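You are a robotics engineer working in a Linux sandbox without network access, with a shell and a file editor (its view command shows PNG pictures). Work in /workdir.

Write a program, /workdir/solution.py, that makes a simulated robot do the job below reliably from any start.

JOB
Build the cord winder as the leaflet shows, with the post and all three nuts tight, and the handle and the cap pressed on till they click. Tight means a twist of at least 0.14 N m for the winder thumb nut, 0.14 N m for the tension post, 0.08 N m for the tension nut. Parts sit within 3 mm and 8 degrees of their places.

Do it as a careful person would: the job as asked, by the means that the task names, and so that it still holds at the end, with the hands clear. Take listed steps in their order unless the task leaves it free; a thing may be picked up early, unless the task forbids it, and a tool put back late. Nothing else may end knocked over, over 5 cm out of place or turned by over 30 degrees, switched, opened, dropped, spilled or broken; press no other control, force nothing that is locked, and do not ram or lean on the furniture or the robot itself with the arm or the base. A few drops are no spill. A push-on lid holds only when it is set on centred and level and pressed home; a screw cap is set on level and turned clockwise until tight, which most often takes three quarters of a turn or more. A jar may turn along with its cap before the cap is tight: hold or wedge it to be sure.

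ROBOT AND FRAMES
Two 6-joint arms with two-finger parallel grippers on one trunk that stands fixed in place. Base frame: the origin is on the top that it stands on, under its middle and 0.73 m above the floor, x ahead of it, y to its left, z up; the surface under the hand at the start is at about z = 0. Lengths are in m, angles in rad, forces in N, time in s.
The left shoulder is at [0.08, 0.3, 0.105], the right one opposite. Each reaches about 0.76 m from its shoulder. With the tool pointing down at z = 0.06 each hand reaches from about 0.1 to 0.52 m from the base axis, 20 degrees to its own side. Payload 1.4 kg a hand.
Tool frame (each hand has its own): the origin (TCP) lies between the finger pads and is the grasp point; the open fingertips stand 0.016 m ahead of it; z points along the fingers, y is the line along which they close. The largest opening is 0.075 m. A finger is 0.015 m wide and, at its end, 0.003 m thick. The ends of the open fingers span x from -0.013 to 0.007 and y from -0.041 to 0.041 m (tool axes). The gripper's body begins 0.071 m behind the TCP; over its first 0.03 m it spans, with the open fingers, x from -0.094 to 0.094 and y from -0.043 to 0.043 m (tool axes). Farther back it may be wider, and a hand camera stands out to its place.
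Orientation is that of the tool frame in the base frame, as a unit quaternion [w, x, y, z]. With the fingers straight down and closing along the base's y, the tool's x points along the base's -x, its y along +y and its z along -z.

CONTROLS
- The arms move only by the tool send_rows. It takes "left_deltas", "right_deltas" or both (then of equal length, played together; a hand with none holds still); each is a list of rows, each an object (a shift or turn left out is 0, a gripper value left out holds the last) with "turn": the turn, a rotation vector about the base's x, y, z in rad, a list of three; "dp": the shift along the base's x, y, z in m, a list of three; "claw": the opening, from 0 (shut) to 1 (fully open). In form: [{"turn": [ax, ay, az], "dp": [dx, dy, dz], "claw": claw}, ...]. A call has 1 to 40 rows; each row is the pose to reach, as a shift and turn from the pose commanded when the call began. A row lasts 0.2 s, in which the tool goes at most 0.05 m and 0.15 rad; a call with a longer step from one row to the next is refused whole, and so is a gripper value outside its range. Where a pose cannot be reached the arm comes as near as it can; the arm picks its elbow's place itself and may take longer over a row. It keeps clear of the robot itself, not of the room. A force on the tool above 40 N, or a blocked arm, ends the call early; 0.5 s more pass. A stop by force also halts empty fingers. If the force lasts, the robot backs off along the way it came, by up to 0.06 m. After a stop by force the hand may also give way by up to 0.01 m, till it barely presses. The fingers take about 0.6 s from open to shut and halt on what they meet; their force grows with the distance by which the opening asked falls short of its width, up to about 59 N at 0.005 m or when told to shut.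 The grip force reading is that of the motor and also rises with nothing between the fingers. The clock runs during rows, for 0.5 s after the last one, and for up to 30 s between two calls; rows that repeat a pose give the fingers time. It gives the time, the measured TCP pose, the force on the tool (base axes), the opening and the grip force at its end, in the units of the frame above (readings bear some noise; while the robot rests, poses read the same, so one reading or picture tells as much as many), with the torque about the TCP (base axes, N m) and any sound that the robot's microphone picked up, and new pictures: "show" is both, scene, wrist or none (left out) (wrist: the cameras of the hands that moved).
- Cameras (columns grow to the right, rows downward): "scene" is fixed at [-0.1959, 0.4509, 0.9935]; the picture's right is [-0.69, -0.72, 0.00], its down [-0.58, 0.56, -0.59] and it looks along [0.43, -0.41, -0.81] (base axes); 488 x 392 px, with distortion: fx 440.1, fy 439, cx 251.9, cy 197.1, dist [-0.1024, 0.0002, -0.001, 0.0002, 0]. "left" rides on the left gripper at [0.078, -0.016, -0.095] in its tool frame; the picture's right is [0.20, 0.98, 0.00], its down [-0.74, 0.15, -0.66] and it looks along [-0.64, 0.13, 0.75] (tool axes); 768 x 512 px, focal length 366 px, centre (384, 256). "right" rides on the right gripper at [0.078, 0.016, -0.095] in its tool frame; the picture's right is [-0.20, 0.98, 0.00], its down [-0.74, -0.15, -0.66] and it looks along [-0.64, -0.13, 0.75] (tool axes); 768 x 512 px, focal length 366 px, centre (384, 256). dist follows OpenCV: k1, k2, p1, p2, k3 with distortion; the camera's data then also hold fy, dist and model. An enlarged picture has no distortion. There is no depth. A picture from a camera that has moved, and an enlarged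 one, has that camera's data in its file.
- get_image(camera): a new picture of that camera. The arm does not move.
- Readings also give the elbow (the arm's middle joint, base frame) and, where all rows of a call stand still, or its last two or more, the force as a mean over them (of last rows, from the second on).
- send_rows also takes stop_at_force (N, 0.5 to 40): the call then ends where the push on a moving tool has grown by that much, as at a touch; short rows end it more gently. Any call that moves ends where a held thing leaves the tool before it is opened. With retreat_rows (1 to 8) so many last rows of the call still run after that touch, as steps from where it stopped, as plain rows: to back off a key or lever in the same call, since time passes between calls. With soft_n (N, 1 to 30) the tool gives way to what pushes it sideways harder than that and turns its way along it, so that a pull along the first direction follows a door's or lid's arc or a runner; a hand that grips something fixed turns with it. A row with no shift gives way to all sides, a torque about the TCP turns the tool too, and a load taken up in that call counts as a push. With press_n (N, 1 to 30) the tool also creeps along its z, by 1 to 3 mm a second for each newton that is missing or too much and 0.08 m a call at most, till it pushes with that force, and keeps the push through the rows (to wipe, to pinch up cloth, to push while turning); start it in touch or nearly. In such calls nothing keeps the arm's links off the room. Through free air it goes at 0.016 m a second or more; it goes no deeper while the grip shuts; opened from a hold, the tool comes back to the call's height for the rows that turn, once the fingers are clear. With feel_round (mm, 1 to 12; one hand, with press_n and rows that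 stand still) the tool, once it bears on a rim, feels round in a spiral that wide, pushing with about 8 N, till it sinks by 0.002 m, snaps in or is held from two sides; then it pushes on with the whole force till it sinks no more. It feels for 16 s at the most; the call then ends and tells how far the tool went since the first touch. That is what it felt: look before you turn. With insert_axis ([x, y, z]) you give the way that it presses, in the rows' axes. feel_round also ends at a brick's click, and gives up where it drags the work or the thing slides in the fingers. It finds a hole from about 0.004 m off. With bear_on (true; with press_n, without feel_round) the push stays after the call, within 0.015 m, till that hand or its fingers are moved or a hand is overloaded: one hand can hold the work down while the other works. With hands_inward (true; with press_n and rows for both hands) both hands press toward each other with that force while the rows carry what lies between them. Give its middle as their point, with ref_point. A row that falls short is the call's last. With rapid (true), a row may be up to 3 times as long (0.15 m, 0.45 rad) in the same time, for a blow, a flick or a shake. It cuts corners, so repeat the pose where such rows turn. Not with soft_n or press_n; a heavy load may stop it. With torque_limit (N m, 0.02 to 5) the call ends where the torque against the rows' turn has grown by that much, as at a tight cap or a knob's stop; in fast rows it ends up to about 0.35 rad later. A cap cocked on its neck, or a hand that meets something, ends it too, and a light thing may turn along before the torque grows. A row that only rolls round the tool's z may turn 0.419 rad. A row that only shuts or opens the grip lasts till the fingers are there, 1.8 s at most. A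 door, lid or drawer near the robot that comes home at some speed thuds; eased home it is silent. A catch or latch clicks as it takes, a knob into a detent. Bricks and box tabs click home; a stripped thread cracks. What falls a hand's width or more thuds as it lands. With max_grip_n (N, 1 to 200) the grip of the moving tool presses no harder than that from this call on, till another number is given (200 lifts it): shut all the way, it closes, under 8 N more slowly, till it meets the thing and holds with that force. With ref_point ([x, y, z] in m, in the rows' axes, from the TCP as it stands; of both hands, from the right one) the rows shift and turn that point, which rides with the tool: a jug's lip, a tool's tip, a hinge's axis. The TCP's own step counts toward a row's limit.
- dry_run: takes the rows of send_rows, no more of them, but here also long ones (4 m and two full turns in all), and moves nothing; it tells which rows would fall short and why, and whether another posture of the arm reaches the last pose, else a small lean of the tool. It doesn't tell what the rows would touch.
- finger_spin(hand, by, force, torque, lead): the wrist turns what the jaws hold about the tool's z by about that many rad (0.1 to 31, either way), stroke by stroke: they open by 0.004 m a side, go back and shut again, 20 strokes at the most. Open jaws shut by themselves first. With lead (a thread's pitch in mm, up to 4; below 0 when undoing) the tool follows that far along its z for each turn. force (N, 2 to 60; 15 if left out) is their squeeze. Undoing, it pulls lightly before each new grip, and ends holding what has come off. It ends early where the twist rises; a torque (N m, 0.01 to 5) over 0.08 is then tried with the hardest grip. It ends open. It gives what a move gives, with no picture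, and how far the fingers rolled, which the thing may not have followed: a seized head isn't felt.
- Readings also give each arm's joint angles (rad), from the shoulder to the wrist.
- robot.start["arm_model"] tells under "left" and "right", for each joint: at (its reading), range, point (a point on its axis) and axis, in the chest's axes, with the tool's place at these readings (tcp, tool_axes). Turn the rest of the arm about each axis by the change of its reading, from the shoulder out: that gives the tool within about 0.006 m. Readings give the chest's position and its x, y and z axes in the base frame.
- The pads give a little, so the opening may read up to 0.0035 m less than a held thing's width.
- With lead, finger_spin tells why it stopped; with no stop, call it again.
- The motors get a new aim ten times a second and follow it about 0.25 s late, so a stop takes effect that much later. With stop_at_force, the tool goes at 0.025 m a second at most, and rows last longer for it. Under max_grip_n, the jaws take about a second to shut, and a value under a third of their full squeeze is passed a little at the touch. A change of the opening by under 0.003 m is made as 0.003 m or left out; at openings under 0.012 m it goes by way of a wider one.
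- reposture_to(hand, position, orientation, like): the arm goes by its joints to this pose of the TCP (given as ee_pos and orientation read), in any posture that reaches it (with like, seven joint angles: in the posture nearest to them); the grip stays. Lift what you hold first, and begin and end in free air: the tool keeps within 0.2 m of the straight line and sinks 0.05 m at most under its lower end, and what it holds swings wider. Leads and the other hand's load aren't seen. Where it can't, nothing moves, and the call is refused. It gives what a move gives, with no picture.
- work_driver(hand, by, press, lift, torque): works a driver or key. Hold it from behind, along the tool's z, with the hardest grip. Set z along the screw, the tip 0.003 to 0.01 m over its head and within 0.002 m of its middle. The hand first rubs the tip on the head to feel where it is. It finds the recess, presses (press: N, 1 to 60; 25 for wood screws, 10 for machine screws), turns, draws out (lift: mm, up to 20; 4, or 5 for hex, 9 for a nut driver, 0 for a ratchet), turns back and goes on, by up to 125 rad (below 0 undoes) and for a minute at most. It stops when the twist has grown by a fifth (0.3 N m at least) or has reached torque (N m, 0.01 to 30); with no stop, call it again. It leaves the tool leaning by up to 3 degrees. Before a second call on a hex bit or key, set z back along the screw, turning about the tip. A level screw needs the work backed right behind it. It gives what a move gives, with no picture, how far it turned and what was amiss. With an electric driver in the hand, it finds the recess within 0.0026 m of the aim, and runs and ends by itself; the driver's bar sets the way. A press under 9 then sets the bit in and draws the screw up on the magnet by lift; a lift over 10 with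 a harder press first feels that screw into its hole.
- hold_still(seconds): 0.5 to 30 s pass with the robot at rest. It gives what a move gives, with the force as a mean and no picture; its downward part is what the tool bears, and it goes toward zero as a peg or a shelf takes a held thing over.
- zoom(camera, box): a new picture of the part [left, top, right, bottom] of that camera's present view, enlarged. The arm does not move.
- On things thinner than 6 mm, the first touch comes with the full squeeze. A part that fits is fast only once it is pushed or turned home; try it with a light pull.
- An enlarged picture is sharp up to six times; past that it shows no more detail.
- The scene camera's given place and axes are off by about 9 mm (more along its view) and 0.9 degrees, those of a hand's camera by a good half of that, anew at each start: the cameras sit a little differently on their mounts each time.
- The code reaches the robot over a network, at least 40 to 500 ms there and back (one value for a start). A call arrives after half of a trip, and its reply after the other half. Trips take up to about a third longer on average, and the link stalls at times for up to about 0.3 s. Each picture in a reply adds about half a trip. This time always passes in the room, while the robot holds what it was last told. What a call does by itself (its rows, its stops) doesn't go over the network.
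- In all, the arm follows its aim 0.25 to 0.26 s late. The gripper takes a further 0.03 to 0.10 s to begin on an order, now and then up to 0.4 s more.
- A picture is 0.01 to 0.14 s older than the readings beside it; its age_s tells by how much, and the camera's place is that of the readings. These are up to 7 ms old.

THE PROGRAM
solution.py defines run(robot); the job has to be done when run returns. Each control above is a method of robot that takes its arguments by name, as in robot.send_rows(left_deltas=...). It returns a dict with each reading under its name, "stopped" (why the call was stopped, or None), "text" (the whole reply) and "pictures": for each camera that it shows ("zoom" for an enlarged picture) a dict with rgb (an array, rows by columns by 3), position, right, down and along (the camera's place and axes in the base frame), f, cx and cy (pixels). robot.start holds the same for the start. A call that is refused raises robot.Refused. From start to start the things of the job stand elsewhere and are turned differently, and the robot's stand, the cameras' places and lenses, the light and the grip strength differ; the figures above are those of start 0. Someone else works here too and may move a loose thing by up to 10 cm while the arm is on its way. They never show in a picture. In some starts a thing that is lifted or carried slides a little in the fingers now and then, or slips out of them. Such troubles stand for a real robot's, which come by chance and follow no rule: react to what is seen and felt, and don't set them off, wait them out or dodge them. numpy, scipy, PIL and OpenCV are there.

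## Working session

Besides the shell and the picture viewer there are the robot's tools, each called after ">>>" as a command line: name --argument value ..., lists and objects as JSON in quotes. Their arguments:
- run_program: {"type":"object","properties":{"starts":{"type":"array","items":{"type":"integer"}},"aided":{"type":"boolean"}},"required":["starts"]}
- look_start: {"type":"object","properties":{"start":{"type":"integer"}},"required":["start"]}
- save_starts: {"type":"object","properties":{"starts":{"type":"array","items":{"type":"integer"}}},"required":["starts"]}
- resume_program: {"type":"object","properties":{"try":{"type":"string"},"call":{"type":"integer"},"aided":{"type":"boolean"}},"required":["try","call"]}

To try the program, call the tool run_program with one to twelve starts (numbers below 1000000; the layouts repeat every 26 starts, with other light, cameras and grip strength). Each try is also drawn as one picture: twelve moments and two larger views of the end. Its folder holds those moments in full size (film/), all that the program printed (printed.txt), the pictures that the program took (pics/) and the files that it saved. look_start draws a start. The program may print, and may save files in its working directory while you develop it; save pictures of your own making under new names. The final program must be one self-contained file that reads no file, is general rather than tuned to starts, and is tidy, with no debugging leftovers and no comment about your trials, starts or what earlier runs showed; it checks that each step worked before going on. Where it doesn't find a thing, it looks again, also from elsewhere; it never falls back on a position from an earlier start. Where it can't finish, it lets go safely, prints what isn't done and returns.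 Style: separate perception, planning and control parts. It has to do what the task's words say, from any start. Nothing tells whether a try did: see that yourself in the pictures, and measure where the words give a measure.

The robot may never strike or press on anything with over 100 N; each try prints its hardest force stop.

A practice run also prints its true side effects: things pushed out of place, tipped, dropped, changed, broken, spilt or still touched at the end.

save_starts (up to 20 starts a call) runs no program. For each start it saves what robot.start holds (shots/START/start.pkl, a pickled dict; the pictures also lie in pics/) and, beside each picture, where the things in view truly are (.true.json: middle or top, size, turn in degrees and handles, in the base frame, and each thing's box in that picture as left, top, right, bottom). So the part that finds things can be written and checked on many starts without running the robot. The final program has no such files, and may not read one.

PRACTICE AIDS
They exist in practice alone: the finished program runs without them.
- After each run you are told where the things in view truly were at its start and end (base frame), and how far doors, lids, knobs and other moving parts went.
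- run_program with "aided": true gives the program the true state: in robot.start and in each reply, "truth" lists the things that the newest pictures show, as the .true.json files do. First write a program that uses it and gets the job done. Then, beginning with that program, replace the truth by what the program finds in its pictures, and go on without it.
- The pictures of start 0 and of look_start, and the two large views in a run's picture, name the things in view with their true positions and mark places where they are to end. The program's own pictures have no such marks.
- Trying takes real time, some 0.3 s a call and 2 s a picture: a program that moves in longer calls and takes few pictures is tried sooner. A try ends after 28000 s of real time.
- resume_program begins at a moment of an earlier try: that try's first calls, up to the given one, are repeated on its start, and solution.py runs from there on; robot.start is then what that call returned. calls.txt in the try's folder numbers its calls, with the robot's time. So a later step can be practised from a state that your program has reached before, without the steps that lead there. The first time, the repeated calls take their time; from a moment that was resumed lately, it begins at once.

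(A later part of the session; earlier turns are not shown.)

```bash
cd /workdir && grep -v "riddle\| search \|stroke\|twist \|colour" runs/020_start85/log.txt | tr -s ' ' | awk '$1>=245' | cut -c1-220 | head -150
```

```text
 246 closed gap 18.2 of 18.8 [-0.38 0.11 0.05] [-0.9 0.5 -0.1]
 250 load sup 0.40 [ 0.6 0.1 1.1 -1.5 0.6 -0.3]
 257 board sup 0.61 vis 0.51 True [-0.5 -1.6 0. -0.2 0. -0.1]
 257 board sup 0.04 vis 0.04 False [-0.51 -0.03 -0.63 0.04 0.04 -0.01]
 258 inspect crank handle left [179.2 60.3 9.4] 90/z0/0.63/1.00 90/z0/0.63/1.00 91/z1/0.67/0.44 171/z1/0.35/0.03 13/z1/0.35/0.03 lead 0.18
 258 plan 6.9 ('left', 45) 
 260 board sup 0.60 vis 0.44 True [ 1.8 0.8 -0. 0.2 -0.3 0.1]
 260 board sup 0.55 vis 0.09 False [ 2.9 1.8 1. -0.1 -0.1 -0.1]
 261 refit sup 0.57 [0.83 0.72 0.38] doubt 1.5
 264 touch below 1.5 0.73 [1.5 4. 6.7]
 267 closed gap 17.8 of 18.8 [-1.3 0.4 -0.1] [-0.3 1. 0.1]
 269 PRINT Trying again, as the left arm was stopped: stopped in row 6 (left hand): the held thing left the tool; the commanded pose is now the measured one
 278 board sup 0.69 vis 0.53 True [ 0.3 0.99 0.27 0.13 -0.03 0. ]
 278 board sup 0.00 vis 0.00 False [ 0. -0. 0. 0. -0. 0.]
 279 found crank handle [206.3 -41.7 9.6] tilt 90 sup 0.65 vis 0.99 [0.97 0.99 0. ] rest
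 281 board sup 0.71 vis 0.73 True [-0.69 0.85 0.65 0.23 0.08 -0.11]
 281 board sup 0.63 vis 0.53 False [ 0.49 0.14 -0.45 0.08 0.06 -0.13]
 282 inspect crank handle right [206.3 -41.7 9.6] 86/z1/0.69/1.00 86/z1/0.69/1.00 91/z-0/0.69/0.51 lead 0.21
 282 plan 9.4 ('left', 49) 
 285 board sup 0.55 vis 0.59 True [ 1.2 0.1 0.7 -0.3 -0.1 0.2]
 285 board sup 0.42 vis 0.63 False [ 0.46 0.55 -0.04 -0.17 0.02 -0.22]
 286 refit sup 0.51 [-2.6 0.3 -0.1] doubt 1.7
 289 PRINT Trying again, as the left arm was stopped: out of reach
 298 board sup 0.60 vis 0.32 True [ 0.4 1. -0.5 0. 0. 0.1]
 298 board sup 0.00 vis 0.00 False [ 0. -0. -0. -0. 0. 0.]
 299 inspect crank handle right [202.8 -40.4 11. ] 90/z0/0.78/1.00 88/z1/0.67/0.24 88/z1/0.67/0.24 lead 0.42
 299 plan 11.1 ('right', 64) 
 301 board sup 0.80 vis 0.26 True [ 0.22 -0.5 0.28 -0.02 -0.18 0.06]
 301 board sup 0.00 vis 0.00 False [ 0. -0. 0. 0. -0. -0.]
 302 refit sup 0.66 [ 0.1 -0.5 -1.6] doubt 1.3
 305 PRINT Trying again, as the fingers met something over the crank handle
 310 board sup 0.81 vis 0.22 True [-0.35 -0.18 0.63 0.06 -0.07 -0.04]
 310 board sup 0.00 vis 0.00 False [ 0. -0. -0. 0. -0. -0.]
 311 inspect crank handle right [205.9 -43.1 9.7] 90/z0/0.77/1.00 90/z0/0.59/0.21 90/z0/0.59/0.21 lead 0.43
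 311 plan 13.4 ('right', 90) layover
 313 board sup 0.71 vis 0.23 True [ 0.37 -0.31 -0.04 0.07 0.03 -0.07]
 313 board sup 0.00 vis 0.00 False [-0. 0. -0. -0. 0. 0.]
 314 refit sup 0.75 [ 0.57 -0.36 -0.01] doubt 1.3
 317 PRINT Trying again, as the fingers met something over the crank handle
 322 board sup 0.62 vis 0.32 True [-0.1 1.5 -0.7 0.1 0.1 0.1]
 322 board sup 0.00 vis 0.00 False [ 0. -0. -0. 0. -0. -0.]
 323 inspect crank handle right [206.5 -42.3 9.8] 90/z0/0.79/1.00 88/z1/0.69/0.25 88/z1/0.69/0.25 lead 0.42
 323 plan 17.0 ('right', 64) 
 325 board sup 0.77 vis 0.26 True [-0.18 -0.51 0.13 -0.02 -0.18 0.02]
 325 board sup 0.00 vis 0.00 False [ 0. -0. 0. 0. -0. -0.]
 326 refit sup 0.62 [ 0.3 -0.7 -1.7] doubt 1.3
 329 PRINT Trying again, as the fingers met something over the crank handle
 335 board sup 0.78 vis 0.56 True [ 0.9 -1. 1.1 -0. -0.1 -0.1]
 335 board sup 0.83 vis 0.89 False [ 0.2 -0.51 0.03 0.05 0.02 -0.02]
 337 board sup 0.83 vis 0.77 True [-0.66 0.24 0.25 0.02 -0.1 0.06]
 337 board sup 0.88 vis 0.70 False [-0.9 1. -0.3 0.1 0. 0.1]
 339 board sup 0.74 vis 0.49 True [ 0.9 0.1 -1.4 -0.2 0.1 -0. ]
 339 board sup 0.78 vis 0.56 False [ 1.4 -0.7 0.2 -0.1 -0. 0. ]
 342 board sup 0.70 vis 0.33 True [-0.46 0.57 -0.1 0.01 0.02 -0.02]
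 342 board sup 0.00 vis 0.00 False [ 0. -0. 0. 0. 0. -0.]
 344 board sup 0.00 vis 0.00 True [ 0. 0. 0. -0. 0. -0.]
 344 board sup 0.00 vis 0.00 False [ 0. 0. 0. -0. 0. -0.]
 347 board sup 0.00 vis 0.00 True [ 0. 0. 0. 0. -0. 0.]
 347 board sup 0.85 vis 0.35 False [ 0.2 0.8 1.4 -0. -0.1 0. ]
 349 board sup 0.69 vis 0.09 True [ 1.6 -0.6 -0.1 -0. -0.2 -0.1]
 349 board sup 0.73 vis 0.41 False [ 1. -1. -1. -0.2 -0. -0.2]
 351 board sup 0.00 vis 0.00 True [ 0. -0. 0. -0. 0. 0.]
 351 board sup 0.00 vis 0.00 False [ 0. -0. 0. -0. 0. 0.]
 353 board sup 0.70 vis 0.26 True [-0.1 -0.4 -1.1 -0.3 -0.1 0.1]
 353 board sup 0.00 vis 0.00 False [-0. 0. 0. -0. -0. 0.]
 355 board sup 0.00 vis 0.00 True [-0. 0. -0. 0. -0. 0.]
 355 board sup 0.58 vis 0.37 False [ 0.89 0.25 0.8 -0.06 -0.07 0.05]
 357 board sup 0.59 vis 0.26 True [-0.45 0.57 -0.18 -0.11 0.17 -0.01]
 357 board sup 0.47 vis 0.04 False [-0.09 -0.13 -0.31 -0.04 0.07 -0.12]
 359 board sup 0.69 vis 0.33 True [ 0. -1.4 0.9 -0. -0.2 -0.1]
 359 board sup 0.84 vis 0.90 False [-0.94 -0.77 0.53 -0.07 -0.12 0.05]
 362 board sup 0.00 vis 0.00 True [-0. 0. 0. 0. 0. -0.]
 362 board sup 0.68 vis 0.72 False [ 0.6 1.2 0.4 0.1 -0.1 0. ]
 364 board sup 0.63 vis 0.02 True [-1.2 1.3 -0.9 0. 0.1 0.1]
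 364 board sup 0.00 vis 0.00 False [ 0. -0. 0. 0. -0. -0.]
 366 board sup 0.68 vis 0.55 True [-1.5 -0.7 0.8 -0.1 0.1 -0. ]
 366 board sup 0.43 vis 0.20 False [ 0.28 -0.59 0.46 0.01 -0.01 -0.01]
 367 inspect crank handle right [205.6 -43.2 9.7] 86/z1/0.65/1.00 86/z1/0.65/1.00 91/z-0/0.70/0.57 lead 0.14
 367 plan 12.7 ('left', 59) 
 370 board sup 0.56 vis 0.64 True [ 0.79 0.18 0.58 -0.16 -0.11 0.05]
 370 board sup 0.59 vis 0.57 False [-0.39 -0.76 -0.11 -0.07 0.07 -0.01]
 371 refit sup 0.61 [-1.5 1.1 0.3] doubt 1.6
 374 touch below 3.9 -3.8 [-4.9 2.4 12.5]
 374 PRINT Trying again, as the fingers met something over the crank handle
 379 board sup 0.65 vis 0.41 True [ 1.6 0.4 0.4 0. -0.2 0.2]
 379 board sup 0.70 vis 0.27 False [-0.1 -1. 0.2 -0.1 0. -0. ]
 380 inspect crank handle left [203.1 -40.6 11.8] 87/z1/0.70/1.00 87/z1/0.70/1.00 91/z0/0.68/0.48 lead 0.23
 380 plan 17.2 ('right', 55) 
 383 board sup 0.60 vis 0.56 True [ 0.1 -0.24 0.02 -0.11 -0.11 -0.03]
 383 board sup 0.45 vis 0.67 False [-0.38 -0.26 -0.6 -0.19 -0.01 -0.03]
 384 refit sup 0.57 [-0.92 0.79 -0.9 ] doubt 1.3
 388 touch below 3.1 -5.0 [-3.4 1. 10.8]
 388 PRINT Trying again, as the fingers met something over the crank handle
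 393 board sup 0.65 vis 0.52 True [ 0.84 0.28 -0.01 0.06 -0.12 -0.07]
 393 board sup 0.68 vis 0.20 False [ 0.18 -0.54 -0.07 -0.02 0.01 0.02]
 394 inspect crank handle right [203.4 -40.4 10.7] 86/z0/0.71/1.00 86/z0/0.71/1.00 91/z-0/0.69/0.50 lead 0.22
 394 plan 18.3 ('right', 86) layover
 397 board sup 0.72 vis 0.23 True [ 0.4 0.21 0.25 0.14 -0.08 -0.08]
 397 board sup 0.00 vis 0.00 False [ 0. 0. -0. 0. 0. 0.]
 398 refit sup 0.75 [ 0.58 -0.23 -0.46] doubt 1.3
 402 PRINT Trying again, as the fingers met something over the crank handle
 407 board sup 0.62 vis 0.31 True [ 0.46 0.84 -0.51 0.06 0.07 0.04]
 407 board sup 0.00 vis 0.00 False [-0. 0. -0. -0. 0. 0.]
 408 inspect crank handle right [206.5 -42. 10.2] 90/z0/0.79/1.00 88/z1/0.69/0.25 88/z1/0.69/0.25 lead 0.42
 408 plan 23.8 ('right', 90) layover
 410 board sup 0.72 vis 0.24 True [ 0.77 0.18 0.35 -0. -0.05 0.01]
 410 board sup 0.00 vis 0.00 False [ 0. -0. -0. -0. 0. -0.]
 411 refit sup 0.76 [0.71 0.3 0.02] doubt 1.3
 413 PRINT Trying again, as the fingers met something over the crank handle
 418 board sup 0.79 vis 0.22 True [ 0.14 -0.86 0.55 0.04 -0.02 -0.12]
 418 board sup 0.00 vis 0.00 False [ 0. 0. -0. -0. -0. -0.]
 419 inspect crank handle right [206.7 -42.2 9.9] 90/z0/0.76/1.00 89/z0/0.61/0.24 89/z0/0.61/0.24 0/z-0/0.23/-0.24 lead 0.40
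 419 plan 27.5 ('right', 69) layover
 421 board sup 0.76 vis 0.26 True [ 0.28 -0.28 0.28 0.03 -0.19 0.03]
 421 board sup 0.00 vis 0.00 False [ 0. -0. 0. -0. -0. 0.]
 422 refit sup 0.68 [-0.2 -0.1 -2.2] doubt 1.2
 425 PRINT Trying again, as the fingers met something over the crank handle
 430 board sup 0.61 vis 0.32 True [ 0.1 1.1 -0.6 0.1 0.1 0. ]
 430 board sup 0.00 vis 0.00 False [ 0. -0. -0. 0. -0. -0.]
 431 inspect crank handle right [206. -42.9 9.6] 90/z0/0.79/1.00 88/z1/0.69/0.25 88/z1/0.69/0.25 lead 0.42
 431 plan 27.0 ('right', 64) 
 433 board sup 0.78 vis 0.26 True [-0.03 -0.48 0.23 -0.06 -0.14 0.04]
 433 board sup 0.00 vis 0.00 False [-0. -0. 0. -0. 0. -0.]
 434 refit sup 0.66 [ 0.2 -0.5 -1.4] doubt 1.2
 437 PRINT Trying again, as the fingers met something over the crank handle
 442 board sup 0.80 vis 0.21 True [ 0.07 -0.61 0.53 0.08 -0.05 -0.09]
 442 board sup 0.00 vis 0.00 False [-0. 0. -0. -0. -0. 0.]
 443 inspect crank handle right [205.7 -43. 9.8] 90/z0/0.76/1.00 90/z0/0.59/0.22 90/z0/0.59/0.22 0/z0/0.20/-0.30 lead 0.42
 443 plan 30.5 ('right', 90) layover
 445 board sup 0.70 vis 0.24 True [ 0.69 0.26 0.85 0.08 -0.13 -0.04]
 445 board sup 0.00 vis 0.00 False [ 0. -0. -0. -0. -0. -0.]
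 446 refit sup 0.76 [0.44 0.31 0.67] doubt 1.3
 449 PRINT Trying again, as the fingers met something over the crank handle
 453 PRINT Not done: crank handle, idler cap, thumb nut on the crank wheel, drive flange, reel core, top flange, thumb nut on the reel, tension post, lower tension disc, upper tension disc, tension spring, cord guide, te
```

View /workdir/runs/020_start85/film.png

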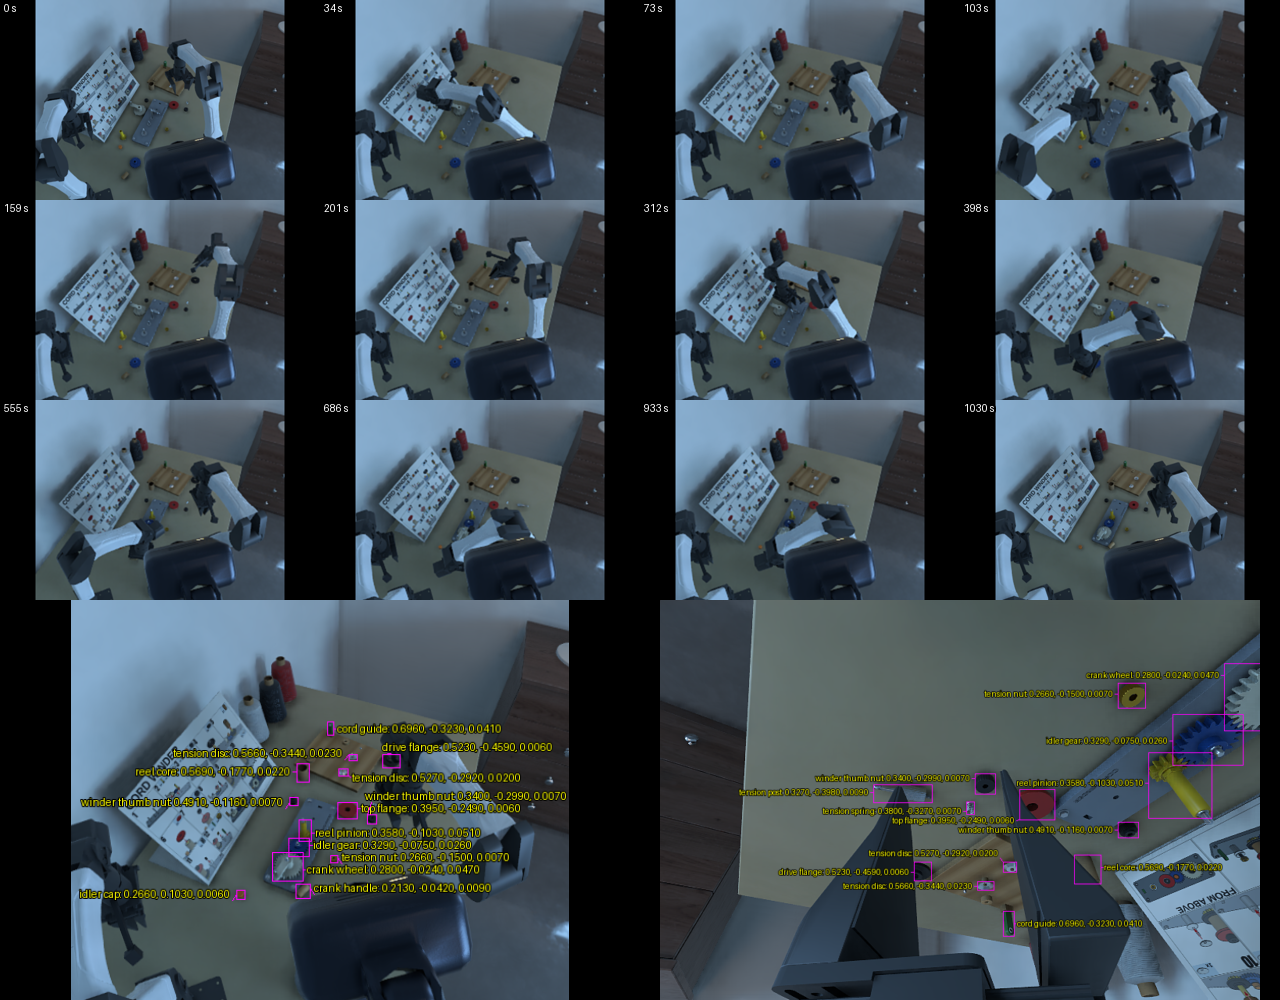

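```bash
cd /workdir && cat tools/calls.py; python tools/calls.py 020_start85 284 290;  python tools/calls.py 020_start85 300 306; python tools/calls.py 020_start85 312 318; python tools/calls.py 020_start85 369 375;  python tools/calls.py 020_start85 382 389
```

```text
# usage: calls.py run a b : joint readings and forces per call
import sys; sys.path.insert(0,'/workdir/tools')
import dev,numpy as np
np.set_printoptions(suppress=True,linewidth=200,precision=1)
run=sys.argv[1]; run=run if '/' in run else 'runs/'+run
a,b=map(int,sys.argv[2:4]); g={}; dev.load_src(g,'a')
K=None
for n,name,kw,r,t in dev.read_log(run):
    if name=='start': K={s:g['Kinematics'](r,s) if False else None for s in('left','right')}
    if a<=n<=b and name=='send_rows':
        s='left' if 'left_deltas' in kw else 'right'; d=kw[s+'_deltas']
        print(n,s[0],len(d),'claw %.2f'%d[0]['claw'] if 'claw' in d[0] else '','dp',np.array(d[-1]['dp'])*1e3,'p',np.array(r[s+'_ee_pos'])*1e3,'q',' '.join('%.3f'%x for x in r[s+'_joint angles']),'F',np.array(r[s+'_contact_force']),'gap %.1f'%(r[s+'_finger_gap']*1e3),r.get('stopped') or '',r.get('heard') or '')
284 l 19 claw 0.72 dp [ -16.8 -323.6 -118.7] p [182.8 -25.6  56.9] q 1.375 -0.056 0.000 2.288 0.286 2.080 0.661 F [1.2 0.8 2. ] gap 53.8  
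287 l 5  dp [ 14.3  -6.7 -14.9] p [194.9 -32.5  41.4] q 1.354 0.005 0.000 2.313 0.175 2.096 0.656 F [-0.4  0.   0.3] gap 53.8  
288 l 5  dp [ -6.4  -3.1 -17.8] p [193.9 -33.2  39.5] q 1.360 0.012 0.000 2.313 0.173 2.101 0.661 F [-0.5  0.2  1.9] gap 53.8  
289 l 1  dp [ 2.9  2.9 -2.2] p [194.9 -30.4  35.7] q 1.354 0.010 0.000 2.330 0.155 2.101 0.661 F [ 0.4 -1.1  1.3] gap 53.8  
290 l 1  dp [-1.8 -0.1 -1.5] p [193.9 -30.4  34.9] q 1.358 0.010 0.000 2.334 0.154 2.101 0.661 F [0.  0.2 1.5] gap 53.8  
300 r 21 claw 0.72 dp [-43.2  25.5 -45.8] p [183.7 -13.   52.5] q 1.508 0.424 0.000 1.773 1.171 2.011 -1.051 F [0.5 0.4 0.7] gap 54.2  
303 r 5  dp [ 14.7  -7.9 -16.6] p [193.4 -19.9  34.7] q 1.480 0.433 0.000 1.841 1.089 2.023 -1.086 F [0.2 0.2 1. ] gap 54.2  
304 r 1  dp [-0.4  3.7  4.2] p [193.4 -18.2  35.3] q 1.484 0.433 0.000 1.840 1.084 2.030 -1.084 F [ 0.   1.7 -0.3] gap 54.2  
305 r 5  dp [ -1.9  -4.1 -22.8] p [194.1 -19.1  28. ] q 1.482 0.445 0.000 1.855 1.058 2.030 -1.086 F [-3.1  0.9  6.8] gap 54.0  
306 r 1  dp [-0.1  2.3 14.9] p [194.1 -19.6  29.2] q 1.482 0.443 0.000 1.855 1.063 2.030 -1.086 F [-1.1  0.3  0.9] gap 54.2  
312 r 11 claw 0.72 dp [-16.5   4.5 -38.3] p [199.4 -17.4  60.3] q 1.244 0.173 0.000 1.894 1.030 1.560 -1.393 F [-0.1  0.1  0.3] gap 54.2  
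315 r 5  dp [  3.2  -2.1 -21. ] p [200.5 -19.   39.4] q 1.239 0.194 0.000 1.955 0.949 1.560 -1.393 F [-0.5 -0.1  1.6] gap 54.2  
316 r 1  dp [0.4 4.2 5.1] p [200.4 -18.7  39.7] q 1.241 0.194 0.000 1.955 0.949 1.562 -1.393 F [-0.1 -0.7 -0.1] gap 54.2  
317 r 5  dp [ -2.3  -3.8 -22.5] p [199.9 -18.9  32.2] q 1.243 0.202 0.000 1.976 0.918 1.562 -1.389 F [-1.8  0.8 11. ] gap 53.8  
318 r 1  dp [-0.8  2.1 14.9] p [199.5 -18.6  33.1] q 1.244 0.201 0.000 1.974 0.922 1.562 -1.389 F [-1.3 -0.5  2.7] gap 54.2  
369 l 18 claw 0.72 dp [ -12.6 -327.4 -114.8] p [187.3 -28.7  61.3] q 1.279 0.052 0.000 2.070 0.552 1.895 0.653 F [0.5 0.3 0.5] gap 53.8  
372 l 5  dp [ 11.8  -4.4 -17.7] p [196.6 -34.4  43.5] q 1.264 0.106 0.000 2.086 0.478 1.902 0.658 F [-0.8 -0.2  0.4] gap 53.8  
373 l 5  dp [ -3.8  -1.5 -17. ] p [195.2 -35.2  30.5] q 1.269 0.129 0.000 2.117 0.426 1.909 0.663 F [-1.8  0.8  4.9] gap 53.8  
374 l 8  dp [ 1.3  0.8 -9.2] p [196.3 -34.6  29.6] q 1.271 0.129 0.000 2.126 0.415 1.920 0.660 F [-4.9  2.4 12.5] gap 53.8  
375 l 1  dp [ 0.3 -2.1 17.4] p [196.6 -34.4  30.6] q 1.271 0.126 0.000 2.124 0.417 1.920 0.660 F [-0.7 -0.6  2.6] gap 53.8  
382 r 25 claw 0.72 dp [ -23.2  286.6 -120. ] p [177.7 -12.8  54. ] q 1.372 0.286 0.000 1.810 1.250 2.162 1.934 F [ 1.2 -0.7  2.4] gap 54.2  
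385 r 5  dp [ 15.3  -7.9 -16.1] p [188.2 -19.4  36.6] q 1.340 0.302 0.000 1.864 1.176 2.178 1.904 F [-0.3  0.3  0.8] gap 54.2  
386 r 1  dp [0.4 4.  4.3] p [189.8 -18.7  37.5] q 1.340 0.302 0.000 1.864 1.173 2.185 1.906 F [-0.2 -0.3 -0.6] gap 54.2  
387 r 5  dp [ -6.2  -2.6 -22.3] p [187.3 -18.6  25.1] q 1.346 0.316 0.000 1.895 1.126 2.180 1.902 F [-1.6  0.7  5.5] gap 54.0  
388 r 8  dp [ 5.7 -1.3 -7.1] p [188.7 -18.8  24.8] q 1.346 0.316 0.000 1.899 1.122 2.189 1.906 F [-3.4  1.  10.8] gap 53.8  
389 r 1  dp [-2.2  2.4 16.8] p [188.2 -19.7  25.5] q 1.346 0.316 0.000 1.897 1.129 2.189 1.904 F [-1.4  0.8  2.8] gap 54.2  
```

```bash
cd /workdir && cat src/h_control.py; sed -n 150,258p src/a_geometry.py
```

```text
# ======================================================================================
# Control: the arms
# ======================================================================================

class Trouble(Exception):
    """A step did not go as planned; the job looks again and tries anew."""


class OutOfSight(Trouble):
    """No camera can be brought near a place."""


class Arm:
    """Moves one arm by its joints, making up for their friction, and keeps what it last read."""

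    STIFFNESS = np.array([100.0, 120.0, 100.0, 10.0, 10.0, 10.0])
    ROW_SHIFT, ROW_TURN, ROWS = 0.048, 0.145, 40

    def __init__(self, robot, model):
        self.robot, self.model, self.side, self.kinematics = robot, model, model.side, model.kinematics
        self.q, self.lag, self.reply = self.kinematics.from_reply(robot.start), np.zeros(6), robot.start
        self.heard, self.squeezing, self.other = "", False, None
        self.lose_track()

    @staticmethod
    def drag(q):
        """By how much each joint trails its command; friction grows with the load on it."""
        reach = 0.264 * np.sin(q[1]) + 0.25 * np.cos(q[1] + q[2] - 0.24)
        return np.array([5, max(33 * reach - 1, 4), 9.3, 5 + 6 * abs(q[1:4].sum()), 5 + 6 * abs(q[4]), 6.3]) * 1e-3

    @property
    def gap(self):
        return self.reply[self.side + "_finger_gap"]

    @property
    def force(self):
        return np.array(self.reply[self.side + "_contact_force"])

    @property
    def hand(self):
        return self.model.hand(self.q, self.lag)

    def read(self, reply, path=()):
        """Take in a reply; the joints are taken to have come there along the path."""
        q = self.kinematics.from_reply(reply)
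        trail = np.array([self.q, *path]) if len(path) else np.array([self.q, q])
        steps = np.diff(trail, axis=0)
        share = np.abs(steps) + 1e-9
        for step in steps + (q - trail[-1]) * share / share.sum(0):
            self.lag = np.clip(self.lag - step / TrueArm.PLAY, -1, 1)
        self.q, self.reply = q, reply

    @property
    def twist(self):
        """The moment with which the hand turns what it holds clockwise, as seen from above."""
        return self.reply[self.side + "_moment"][2]

    def lose_track(self):
        """Take the readings for the command, which is no longer known exactly."""
        self.aim, self.sent, self.way, self.adrift = self.q, self.kinematics.forward(self.q), np.zeros(6), True

    def reposture(self, q):
        """Let the robot go to the joint angles by itself, which also makes its command known."""
        T = self.kinematics.forward(q)
        x, y, z, w = Rotation.from_matrix(T[:3, :3]).as_quat()
        try:
            self.read(self.robot.reposture_to(hand=self.side, position=T[:3, 3].round(4).tolist(), orientation=[w, x, y, z]))
        except self.robot.Refused as refusal:
            raise Trouble(f"a move of the {self.side} arm was refused: {refusal}") from None
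        self.aim, self.sent, self.way, self.adrift = np.array(q), T, np.zeros(6), False

    def command(self, aims, path=(), claw=None, **options):
        """Send joint commands as rows, splitting the steps that are too long and rounding them as the robot does."""
        rows, last = [], self.aim
        for aim in np.clip(aims, self.kinematics.lower + 0.004, self.kinematics.upper - 0.004):
            step = difference(self.kinematics.forward(aim), self.kinematics.forward(last))
            turn = max(np.linalg.norm(step[3:]), np.abs(aim - last).max())
            count = int(max(np.linalg.norm(step[:3]) / self.ROW_SHIFT, turn / self.ROW_TURN)) + 1
            rows, last = [*rows, *np.linspace(last, aim, count + 1)[1:]], aim
        while rows:
            steps = np.array([difference(T, self.sent) for T in self.kinematics.forward(np.array(rows[:self.ROWS]))])
            steps = np.c_[steps[:, :3].round(4), steps[:, 3:].round(3)]
            count = next((i for i, step in enumerate(steps) if np.linalg.norm(step[3:]) > 2.9), len(steps))
            deltas = [{"dp": step[:3].tolist(), "turn": step[3:].tolist()} for step in steps[:count]]
            if claw is not None:
                deltas[0]["claw"], self.squeezing = float(np.clip(claw / FULL_OPENING, 0, 1)), claw == 0
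            try:
                reply = self.robot.send_rows(**{self.side + "_deltas": deltas}, **options)
            except self.robot.Refused as refusal:
                self.adrift = True
                raise Trouble(f"a move of the {self.side} arm was refused: {refusal}") from None
            self.heard += str(reply.get("heard", ""))
            if reply["stopped"] or "out of reach" in reply["text"]:
                self.halt(reply, np.array([self.aim, *rows[:count]]))
            self.aim, self.sent, rows = rows[count - 1], nudged(self.sent, steps[count - 1]), rows[count:]
        self.read(reply, path)

    def halt(self, reply, trail):
        """Give up a move that ended early, which resets both arms' commands; from a barred posture go back along the trail."""
        barred = not reply["stopped"] and not self.adrift
        for arm in (self, self.other):
            arm.read(reply)
            arm.lose_track()
        if barred:
            self.kinematics.barred = np.vstack([self.kinematics.barred, self.q])
            self.command(trail[:np.abs(trail - self.q).sum(1).argmin() or 1][:-4:-1])
        raise Trouble(f"the {self.side} arm was stopped: {reply['stopped'] or 'out of reach'}")

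    def follow(self, path, push=0.0, **options):
        """Run through readings, one for each row, each joint commanded ahead by its friction."""
        aims, last = [], self.q
        for q in path:
            moving = np.abs(q - last) > 4e-4
            self.way, last = np.where(moving, np.sign(q - last), self.way), np.where(moving, q, last)
            aims.append(q + self.way * self.drag(q))
        self.command(np.array(aims) + push, path, **options)

    def move(self, waypoints, speed=1.0, **options):
        """Run the joints straight from one waypoint to the next, slowing down at each."""
        path, last = [], self.q
        for q in waypoints:
            poses = self.kinematics.forward(np.linspace(last, q, 9))
            steps = np.array([difference(b, a) for a, b in zip(poses, poses[1:])])
            rows = 8 * max(np.linalg.norm(steps[:, :3], axis=1).max() / 0.042, np.linalg.norm(steps[:, 3:], axis=1).max() / 0.13)
            path += [last + share * (q - last) for share in eased(rows / speed)]
            last = q
        self.follow(path, **options)

    def line(self, start, goal, pace):
        """Readings that take the true hand straight from one pose to another, by about pace metres a row."""
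        step = difference(goal, start)
        rows = max(np.linalg.norm(step[:3]) / pace, np.linalg.norm(step[3:]) / 0.12)
        return self.model.solve(np.array([nudged(start, share * step) for share in eased(rows)]))

    def passable(self, path):
        """The beginning of a path, as far as it is within the arm's limits or at least no further beyond them than now."""
        return path[np.cumprod(self.kinematics.margin(path) > min(self.kinematics.margin(self.q) - 0.01, 0)) > 0]

    def glide(self, goal, pace=15 * MM):
        path = self.line(self.model.hand(self.q), goal, pace)
        if len(self.passable(path)) < len(path):
            raise Trouble(f"the {self.side} arm cannot reach that far")
        self.follow(path)

    def withdraw(self, lift, draw=0.0):
        """Rise straight, then draw back along the fingers, as far as the arm can."""
        top = backed_off(self.hand, lift)
        legs = [self.line(self.model.hand(self.q), top, 10 * MM), self.line(top, backed_off(top, 0, draw), 15 * MM)]
        path = self.passable(np.vstack(legs[:1 + (draw > 0)]))
        if len(path):
            self.follow(path)

    def touch_down(self, T, point, expected, most):
        """Sink slowly from the pose T till a point of the hand's frame is held up. Gives how far it got, or None."""
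        for depth in np.arange(expected + 5 * MM, most + 5 * MM, 3 * MM):
            self.glide(shifted(T, -depth * EZ), 2.5 * MM)
            sunk = (apply(T, point) - apply(self.hand, point))[2]
            if sunk < depth - 3.8 * MM:
                return sunk
        return None

    def settle(self, T, point):
        """Make up for what a point of the hand's frame has fallen short of the pose T. Gives what is left of that."""
        for _ in range(3):
            miss = apply(T, point) - apply(self.hand, point)
            if np.linalg.norm(miss[:2]) < 1.8 * MM and miss[2] > -1.2 * MM or miss[2] < -6 * MM:
                break
            self.glide(shifted(T, 0.3 * miss))
        return apply(T, point) - apply(self.hand, point)

    def wound(self, q, point, wrench):
        """By how much the joints' commands must lead for the hand to exert a force at a point, and a moment."""
        return self.model.sensitivity(q, self.lag, point)[:, :6].T @ wrench / self.STIFFNESS

    def exert(self, point, force=(0, 0, 0), moment=(0, 0, 0)):
        lead = self.wound(self.q, point, np.r_[force, moment])
        self.command([self.q + lead + np.clip(lead, -self.drag(self.q), self.drag(self.q))] * 2)

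    def relax(self):
        self.way = np.zeros(6)
        self.command([self.q])

    def circle(self, hand, axis, start, end, force=0.0, **options):
        """Turn the hand's pose about a vertical axis from one angle to another, pressing down with a force."""
        turns = start + (end - start) * eased(abs(end - start) / 0.135)
        path = self.model.solve(hinged(twist(EZ, axis), turns) @ hand)
        push = np.array([self.wound(q, axis, np.r_[0, 0, -force, 0, 0, 0]) for q in path])
        self.follow(path, push, **options)

    def trim(self, point, target, tolerance, tries=6):
        """Bring a point of the hand's frame over a target, moving only the wrist, whose steps are the finest."""
        for _ in range(tries):
            now = apply(self.hand, point)
            if np.linalg.norm((target - now)[:2]) < tolerance:
                break
            step = np.zeros(6)
            step[3:5] = np.linalg.solve(self.model.sensitivity(self.q, self.lag, now)[:2, 3:5], (target - now)[:2])
            step[np.abs(step) < 0.45 * tolerance / Body.LEVERS] = 0
            self.way = np.sign(step)
            self.command([self.q + step + self.way * (self.drag(self.q) + TrueArm.PLAY * (self.way * self.lag + 1))])

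    def set_gap(self, gap):
        self.command([self.aim], claw=gap, max_grip_n=200)

    def grip(self, force):
        self.command([self.aim], claw=0.0, max_grip_n=force)

    def view(self):
        reply = self.robot.get_image(camera=self.side)
        return View(self.model, self.q, self.lag, self.gap, Picture(reply["pictures"][self.side]))

    def enlarged(self, view, point, radius):
        """An enlarged picture of what lies within a radius of a point."""
        seen = apply(inv(view.camera), point)
        size = np.array([view.picture.width, view.picture.height])
        half = np.clip(view.picture.f * radius / max(seen[2], 0.03), 43, 255) * np.array([1.5, 1])
        middle = np.clip(view.picture.project(seen), half, size - half)
        reply = self.robot.zoom(camera=self.side, box=np.r_[middle - half, middle + half].astype(int).tolist())
        return Picture(reply["pictures"]["zoom"])


def eased(rows):
    """The shares of a way at the ends of about so many rows, beginning and ending slowly."""
    count = int(np.ceil(rows + 2.2)) if rows > 0.8 else 1 + int(rows > 0.3)
    paces = np.minimum(np.minimum(np.arange(1, count + 1) * 0.45, np.arange(count, 0, -1) ** 1.5 * 0.17), 1)
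    return np.cumsum(paces) / paces.sum()
    """A covariance of steps, given in a frame with rotation R, in the outer axes."""
    both = np.kron(np.eye(2), R)
    return both @ spread @ both.T


def carry(offset):
    """The matrix that gives the step of a point at an offset from the step of the origin."""
    matrix = np.eye(6)
    matrix[:3, 3:] = np.cross(offset, np.eye(3))
    return matrix


class Grid:
    """Square cells over the robot's surroundings; rows run along x and columns along y."""

    def __init__(self, pitch):
        self.pitch, self.corner = pitch, np.array([-0.4, -1.05])
        self.shape = (round(1.35 / pitch), round(2.1 / pitch))
        self.x, self.y = (self.corner[:, None, None] + np.indices(self.shape) * pitch).astype(np.float32)

    def index(self, points):
        cells = np.round((np.asarray(points)[..., :2] - self.corner) / self.pitch).astype(int)
        return np.clip(cells[..., 0], 0, self.shape[0] - 1), np.clip(cells[..., 1], 0, self.shape[1] - 1)

    def polygon(self, points):
        """Points in the form that OpenCV draws."""
        return np.round((np.asarray(points)[..., 1::-1] - self.corner[::-1]) / self.pitch).astype(np.int32)

    def distance_to(self, point):
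        return np.hypot(self.x - point[0], self.y - point[1])


class Kinematics:
    """One arm as the robot reads it. Joints: yaw, shoulder, elbow, pitch, swing, roll; all zero with the tool down."""

    AXES = np.array([EZ, EY, EY, EY, EX, EZ])
    POINTS = np.array([[0, 0, 0], [0.02, 0, 0], [0.02, 0, 0.264], [0.265, 0, 0.324],
                       [0.265, 0, 0.25], [0.265, 0, 0.25]])
    TWISTS = np.array([twist(axis, point) for axis, point in zip(AXES, POINTS)])
    TOOL = pose([0.221, 0, 0.0837], np.diag([-1.0, 1.0, -1.0]))
    ZERO = np.array([0, 0, 1, 1, 1, 0]) * np.pi / 2
    REAL_JOINTS, STRETCHED = [0, 1, 3, 4, 5, 6], -1.19
    # The robot keeps these spheres of the tool's frame (x, y, z, radius) off the axis under the shoulder and off its back.
    GUARD = np.array([(-27, 0, -40, 128), (76, 15, -94, 90), (76, -15, -94, 90), (-38, 0, -66, 136)]) * MM

    def __init__(self, side, start):
        model = start["arm_model"][side]
        self.side, self.mirror = side, 1 if side == "left" else -1
        self.signs = np.array([-self.mirror, 1, 1, 1, self.mirror, self.mirror])
        self.origin = np.array([*model["point"][0][:2], start["chest position"][2]])
        limits = (np.array(model["range"])[self.REAL_JOINTS].T - self.ZERO) * self.signs
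        self.lower, self.upper, self.barred = limits.min(0), limits.max(0), np.zeros((0, 6))

    def from_reply(self, reply):
        """The joint angles that agree best with the rounded angles and tool pose in a reply."""
        q = (np.array(reply[self.side + "_joint angles"])[self.REAL_JOINTS] - self.ZERO) * self.signs
        w, x, y, z = reply[self.side + "_orientation"]
        read = pose(reply[self.side + "_ee_pos"], Rotation.from_quat([x, y, z, w]).as_matrix())
        weights = np.repeat([6.0, 0.7], 3)
        J = self.jacobian(q) * weights[:, None]
        return q + np.linalg.solve(J.T @ J + np.eye(6), J.T @ (difference(read, self.forward(q)) * weights))

    def links(self, q):
        """How each link has moved from where it is at zero angles."""
        moves = hinged(self.TWISTS, q)
        moves[..., 0, :3, 3] += self.origin
        for i in range(1, 6):
            moves[..., i, :, :] = moves[..., i - 1, :, :] @ moves[..., i, :, :]
        return moves

    def forward(self, q):
        return self.links(q)[..., 5, :, :] @ self.TOOL

    def jacobian(self, q, point=None):
        """The step of a point that rides with the tool, by default the TCP, for a step of each joint."""
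        links = self.links(q)
        point = (links[5] @ self.TOOL)[:3, 3] if point is None else point
        axes = np.einsum("nij,nj->ni", links[:, :3, :3], self.AXES)
        pivots = np.einsum("nij,nj->ni", links[:, :3, :3], self.POINTS) + links[:, :3, 3]
        return np.vstack([np.cross(axes, point - pivots).T, axes.T])

    def inverse(self, T):
        """The elbow-up joint angles for tool poses, not a number where too far; limits are not checked."""
        moved = T @ inv(self.TOOL)
        wrist = moved[..., :3, :3] @ self.POINTS[4] + moved[..., :3, 3] - self.origin
        yaw = azimuth(wrist)
        R = hinged(self.TWISTS[0], -yaw) @ moved
        lean = np.arctan2(R[..., 0, 2], R[..., 2, 2])
        swing = -np.arcsin(np.clip(R[..., 1, 2], -1, 1))
        roll = np.arctan2(R[..., 1, 0], R[..., 1, 1])
        upper, fore, hand = np.diff(self.POINTS[1:5], axis=0)
        x = np.hypot(wrist[..., 0], wrist[..., 1]) - self.POINTS[1, 0] - hand[2] * np.sin(lean)
        z = wrist[..., 2] - hand[2] * np.cos(lean)
        a, b = np.linalg.norm(upper), np.linalg.norm(fore)
        cosine = (x * x + z * z - a * a - b * b) / (2 * a * b)
        bend = np.arccos(np.where(np.abs(cosine) < 0.99, cosine, np.nan))
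        shoulder = np.arctan2(x, z) - np.arctan2(b * np.sin(bend), a + b * cosine)
        elbow = bend - np.arctan2(fore[0], fore[2])
        return np.stack([yaw, shoulder, elbow, lean - shoulder - elbow, swing, roll], -1)

    def margin(self, q):
        """About how far the joints may turn before one is at its end, or the robot bars the way."""
        guards = apply_each(self.forward(q), self.GUARD[:, :3])
        shoulder = np.linalg.norm(np.maximum(guards - self.origin, [-np.inf, -np.inf, 0]), axis=-1)
        back = np.hypot(np.maximum(guards[..., 0] + 20 * MM, 0), guards[..., 1]) + 30 * MM
        gaps = np.minimum(shoulder, back) - self.GUARD[:, 3]
        barred = np.linalg.norm((q[..., None, :] - self.barred) * [1, 1, 1, 0.6, 0.5, 0.3], axis=-1) - 0.08
        stretch = (q[..., 2:3] - self.STRETCHED) / 4
        return np.nan_to_num(np.concatenate([q - self.lower, self.upper - q, 4 * gaps, barred, stretch], -1).min(-1), nan=-1.0)
```

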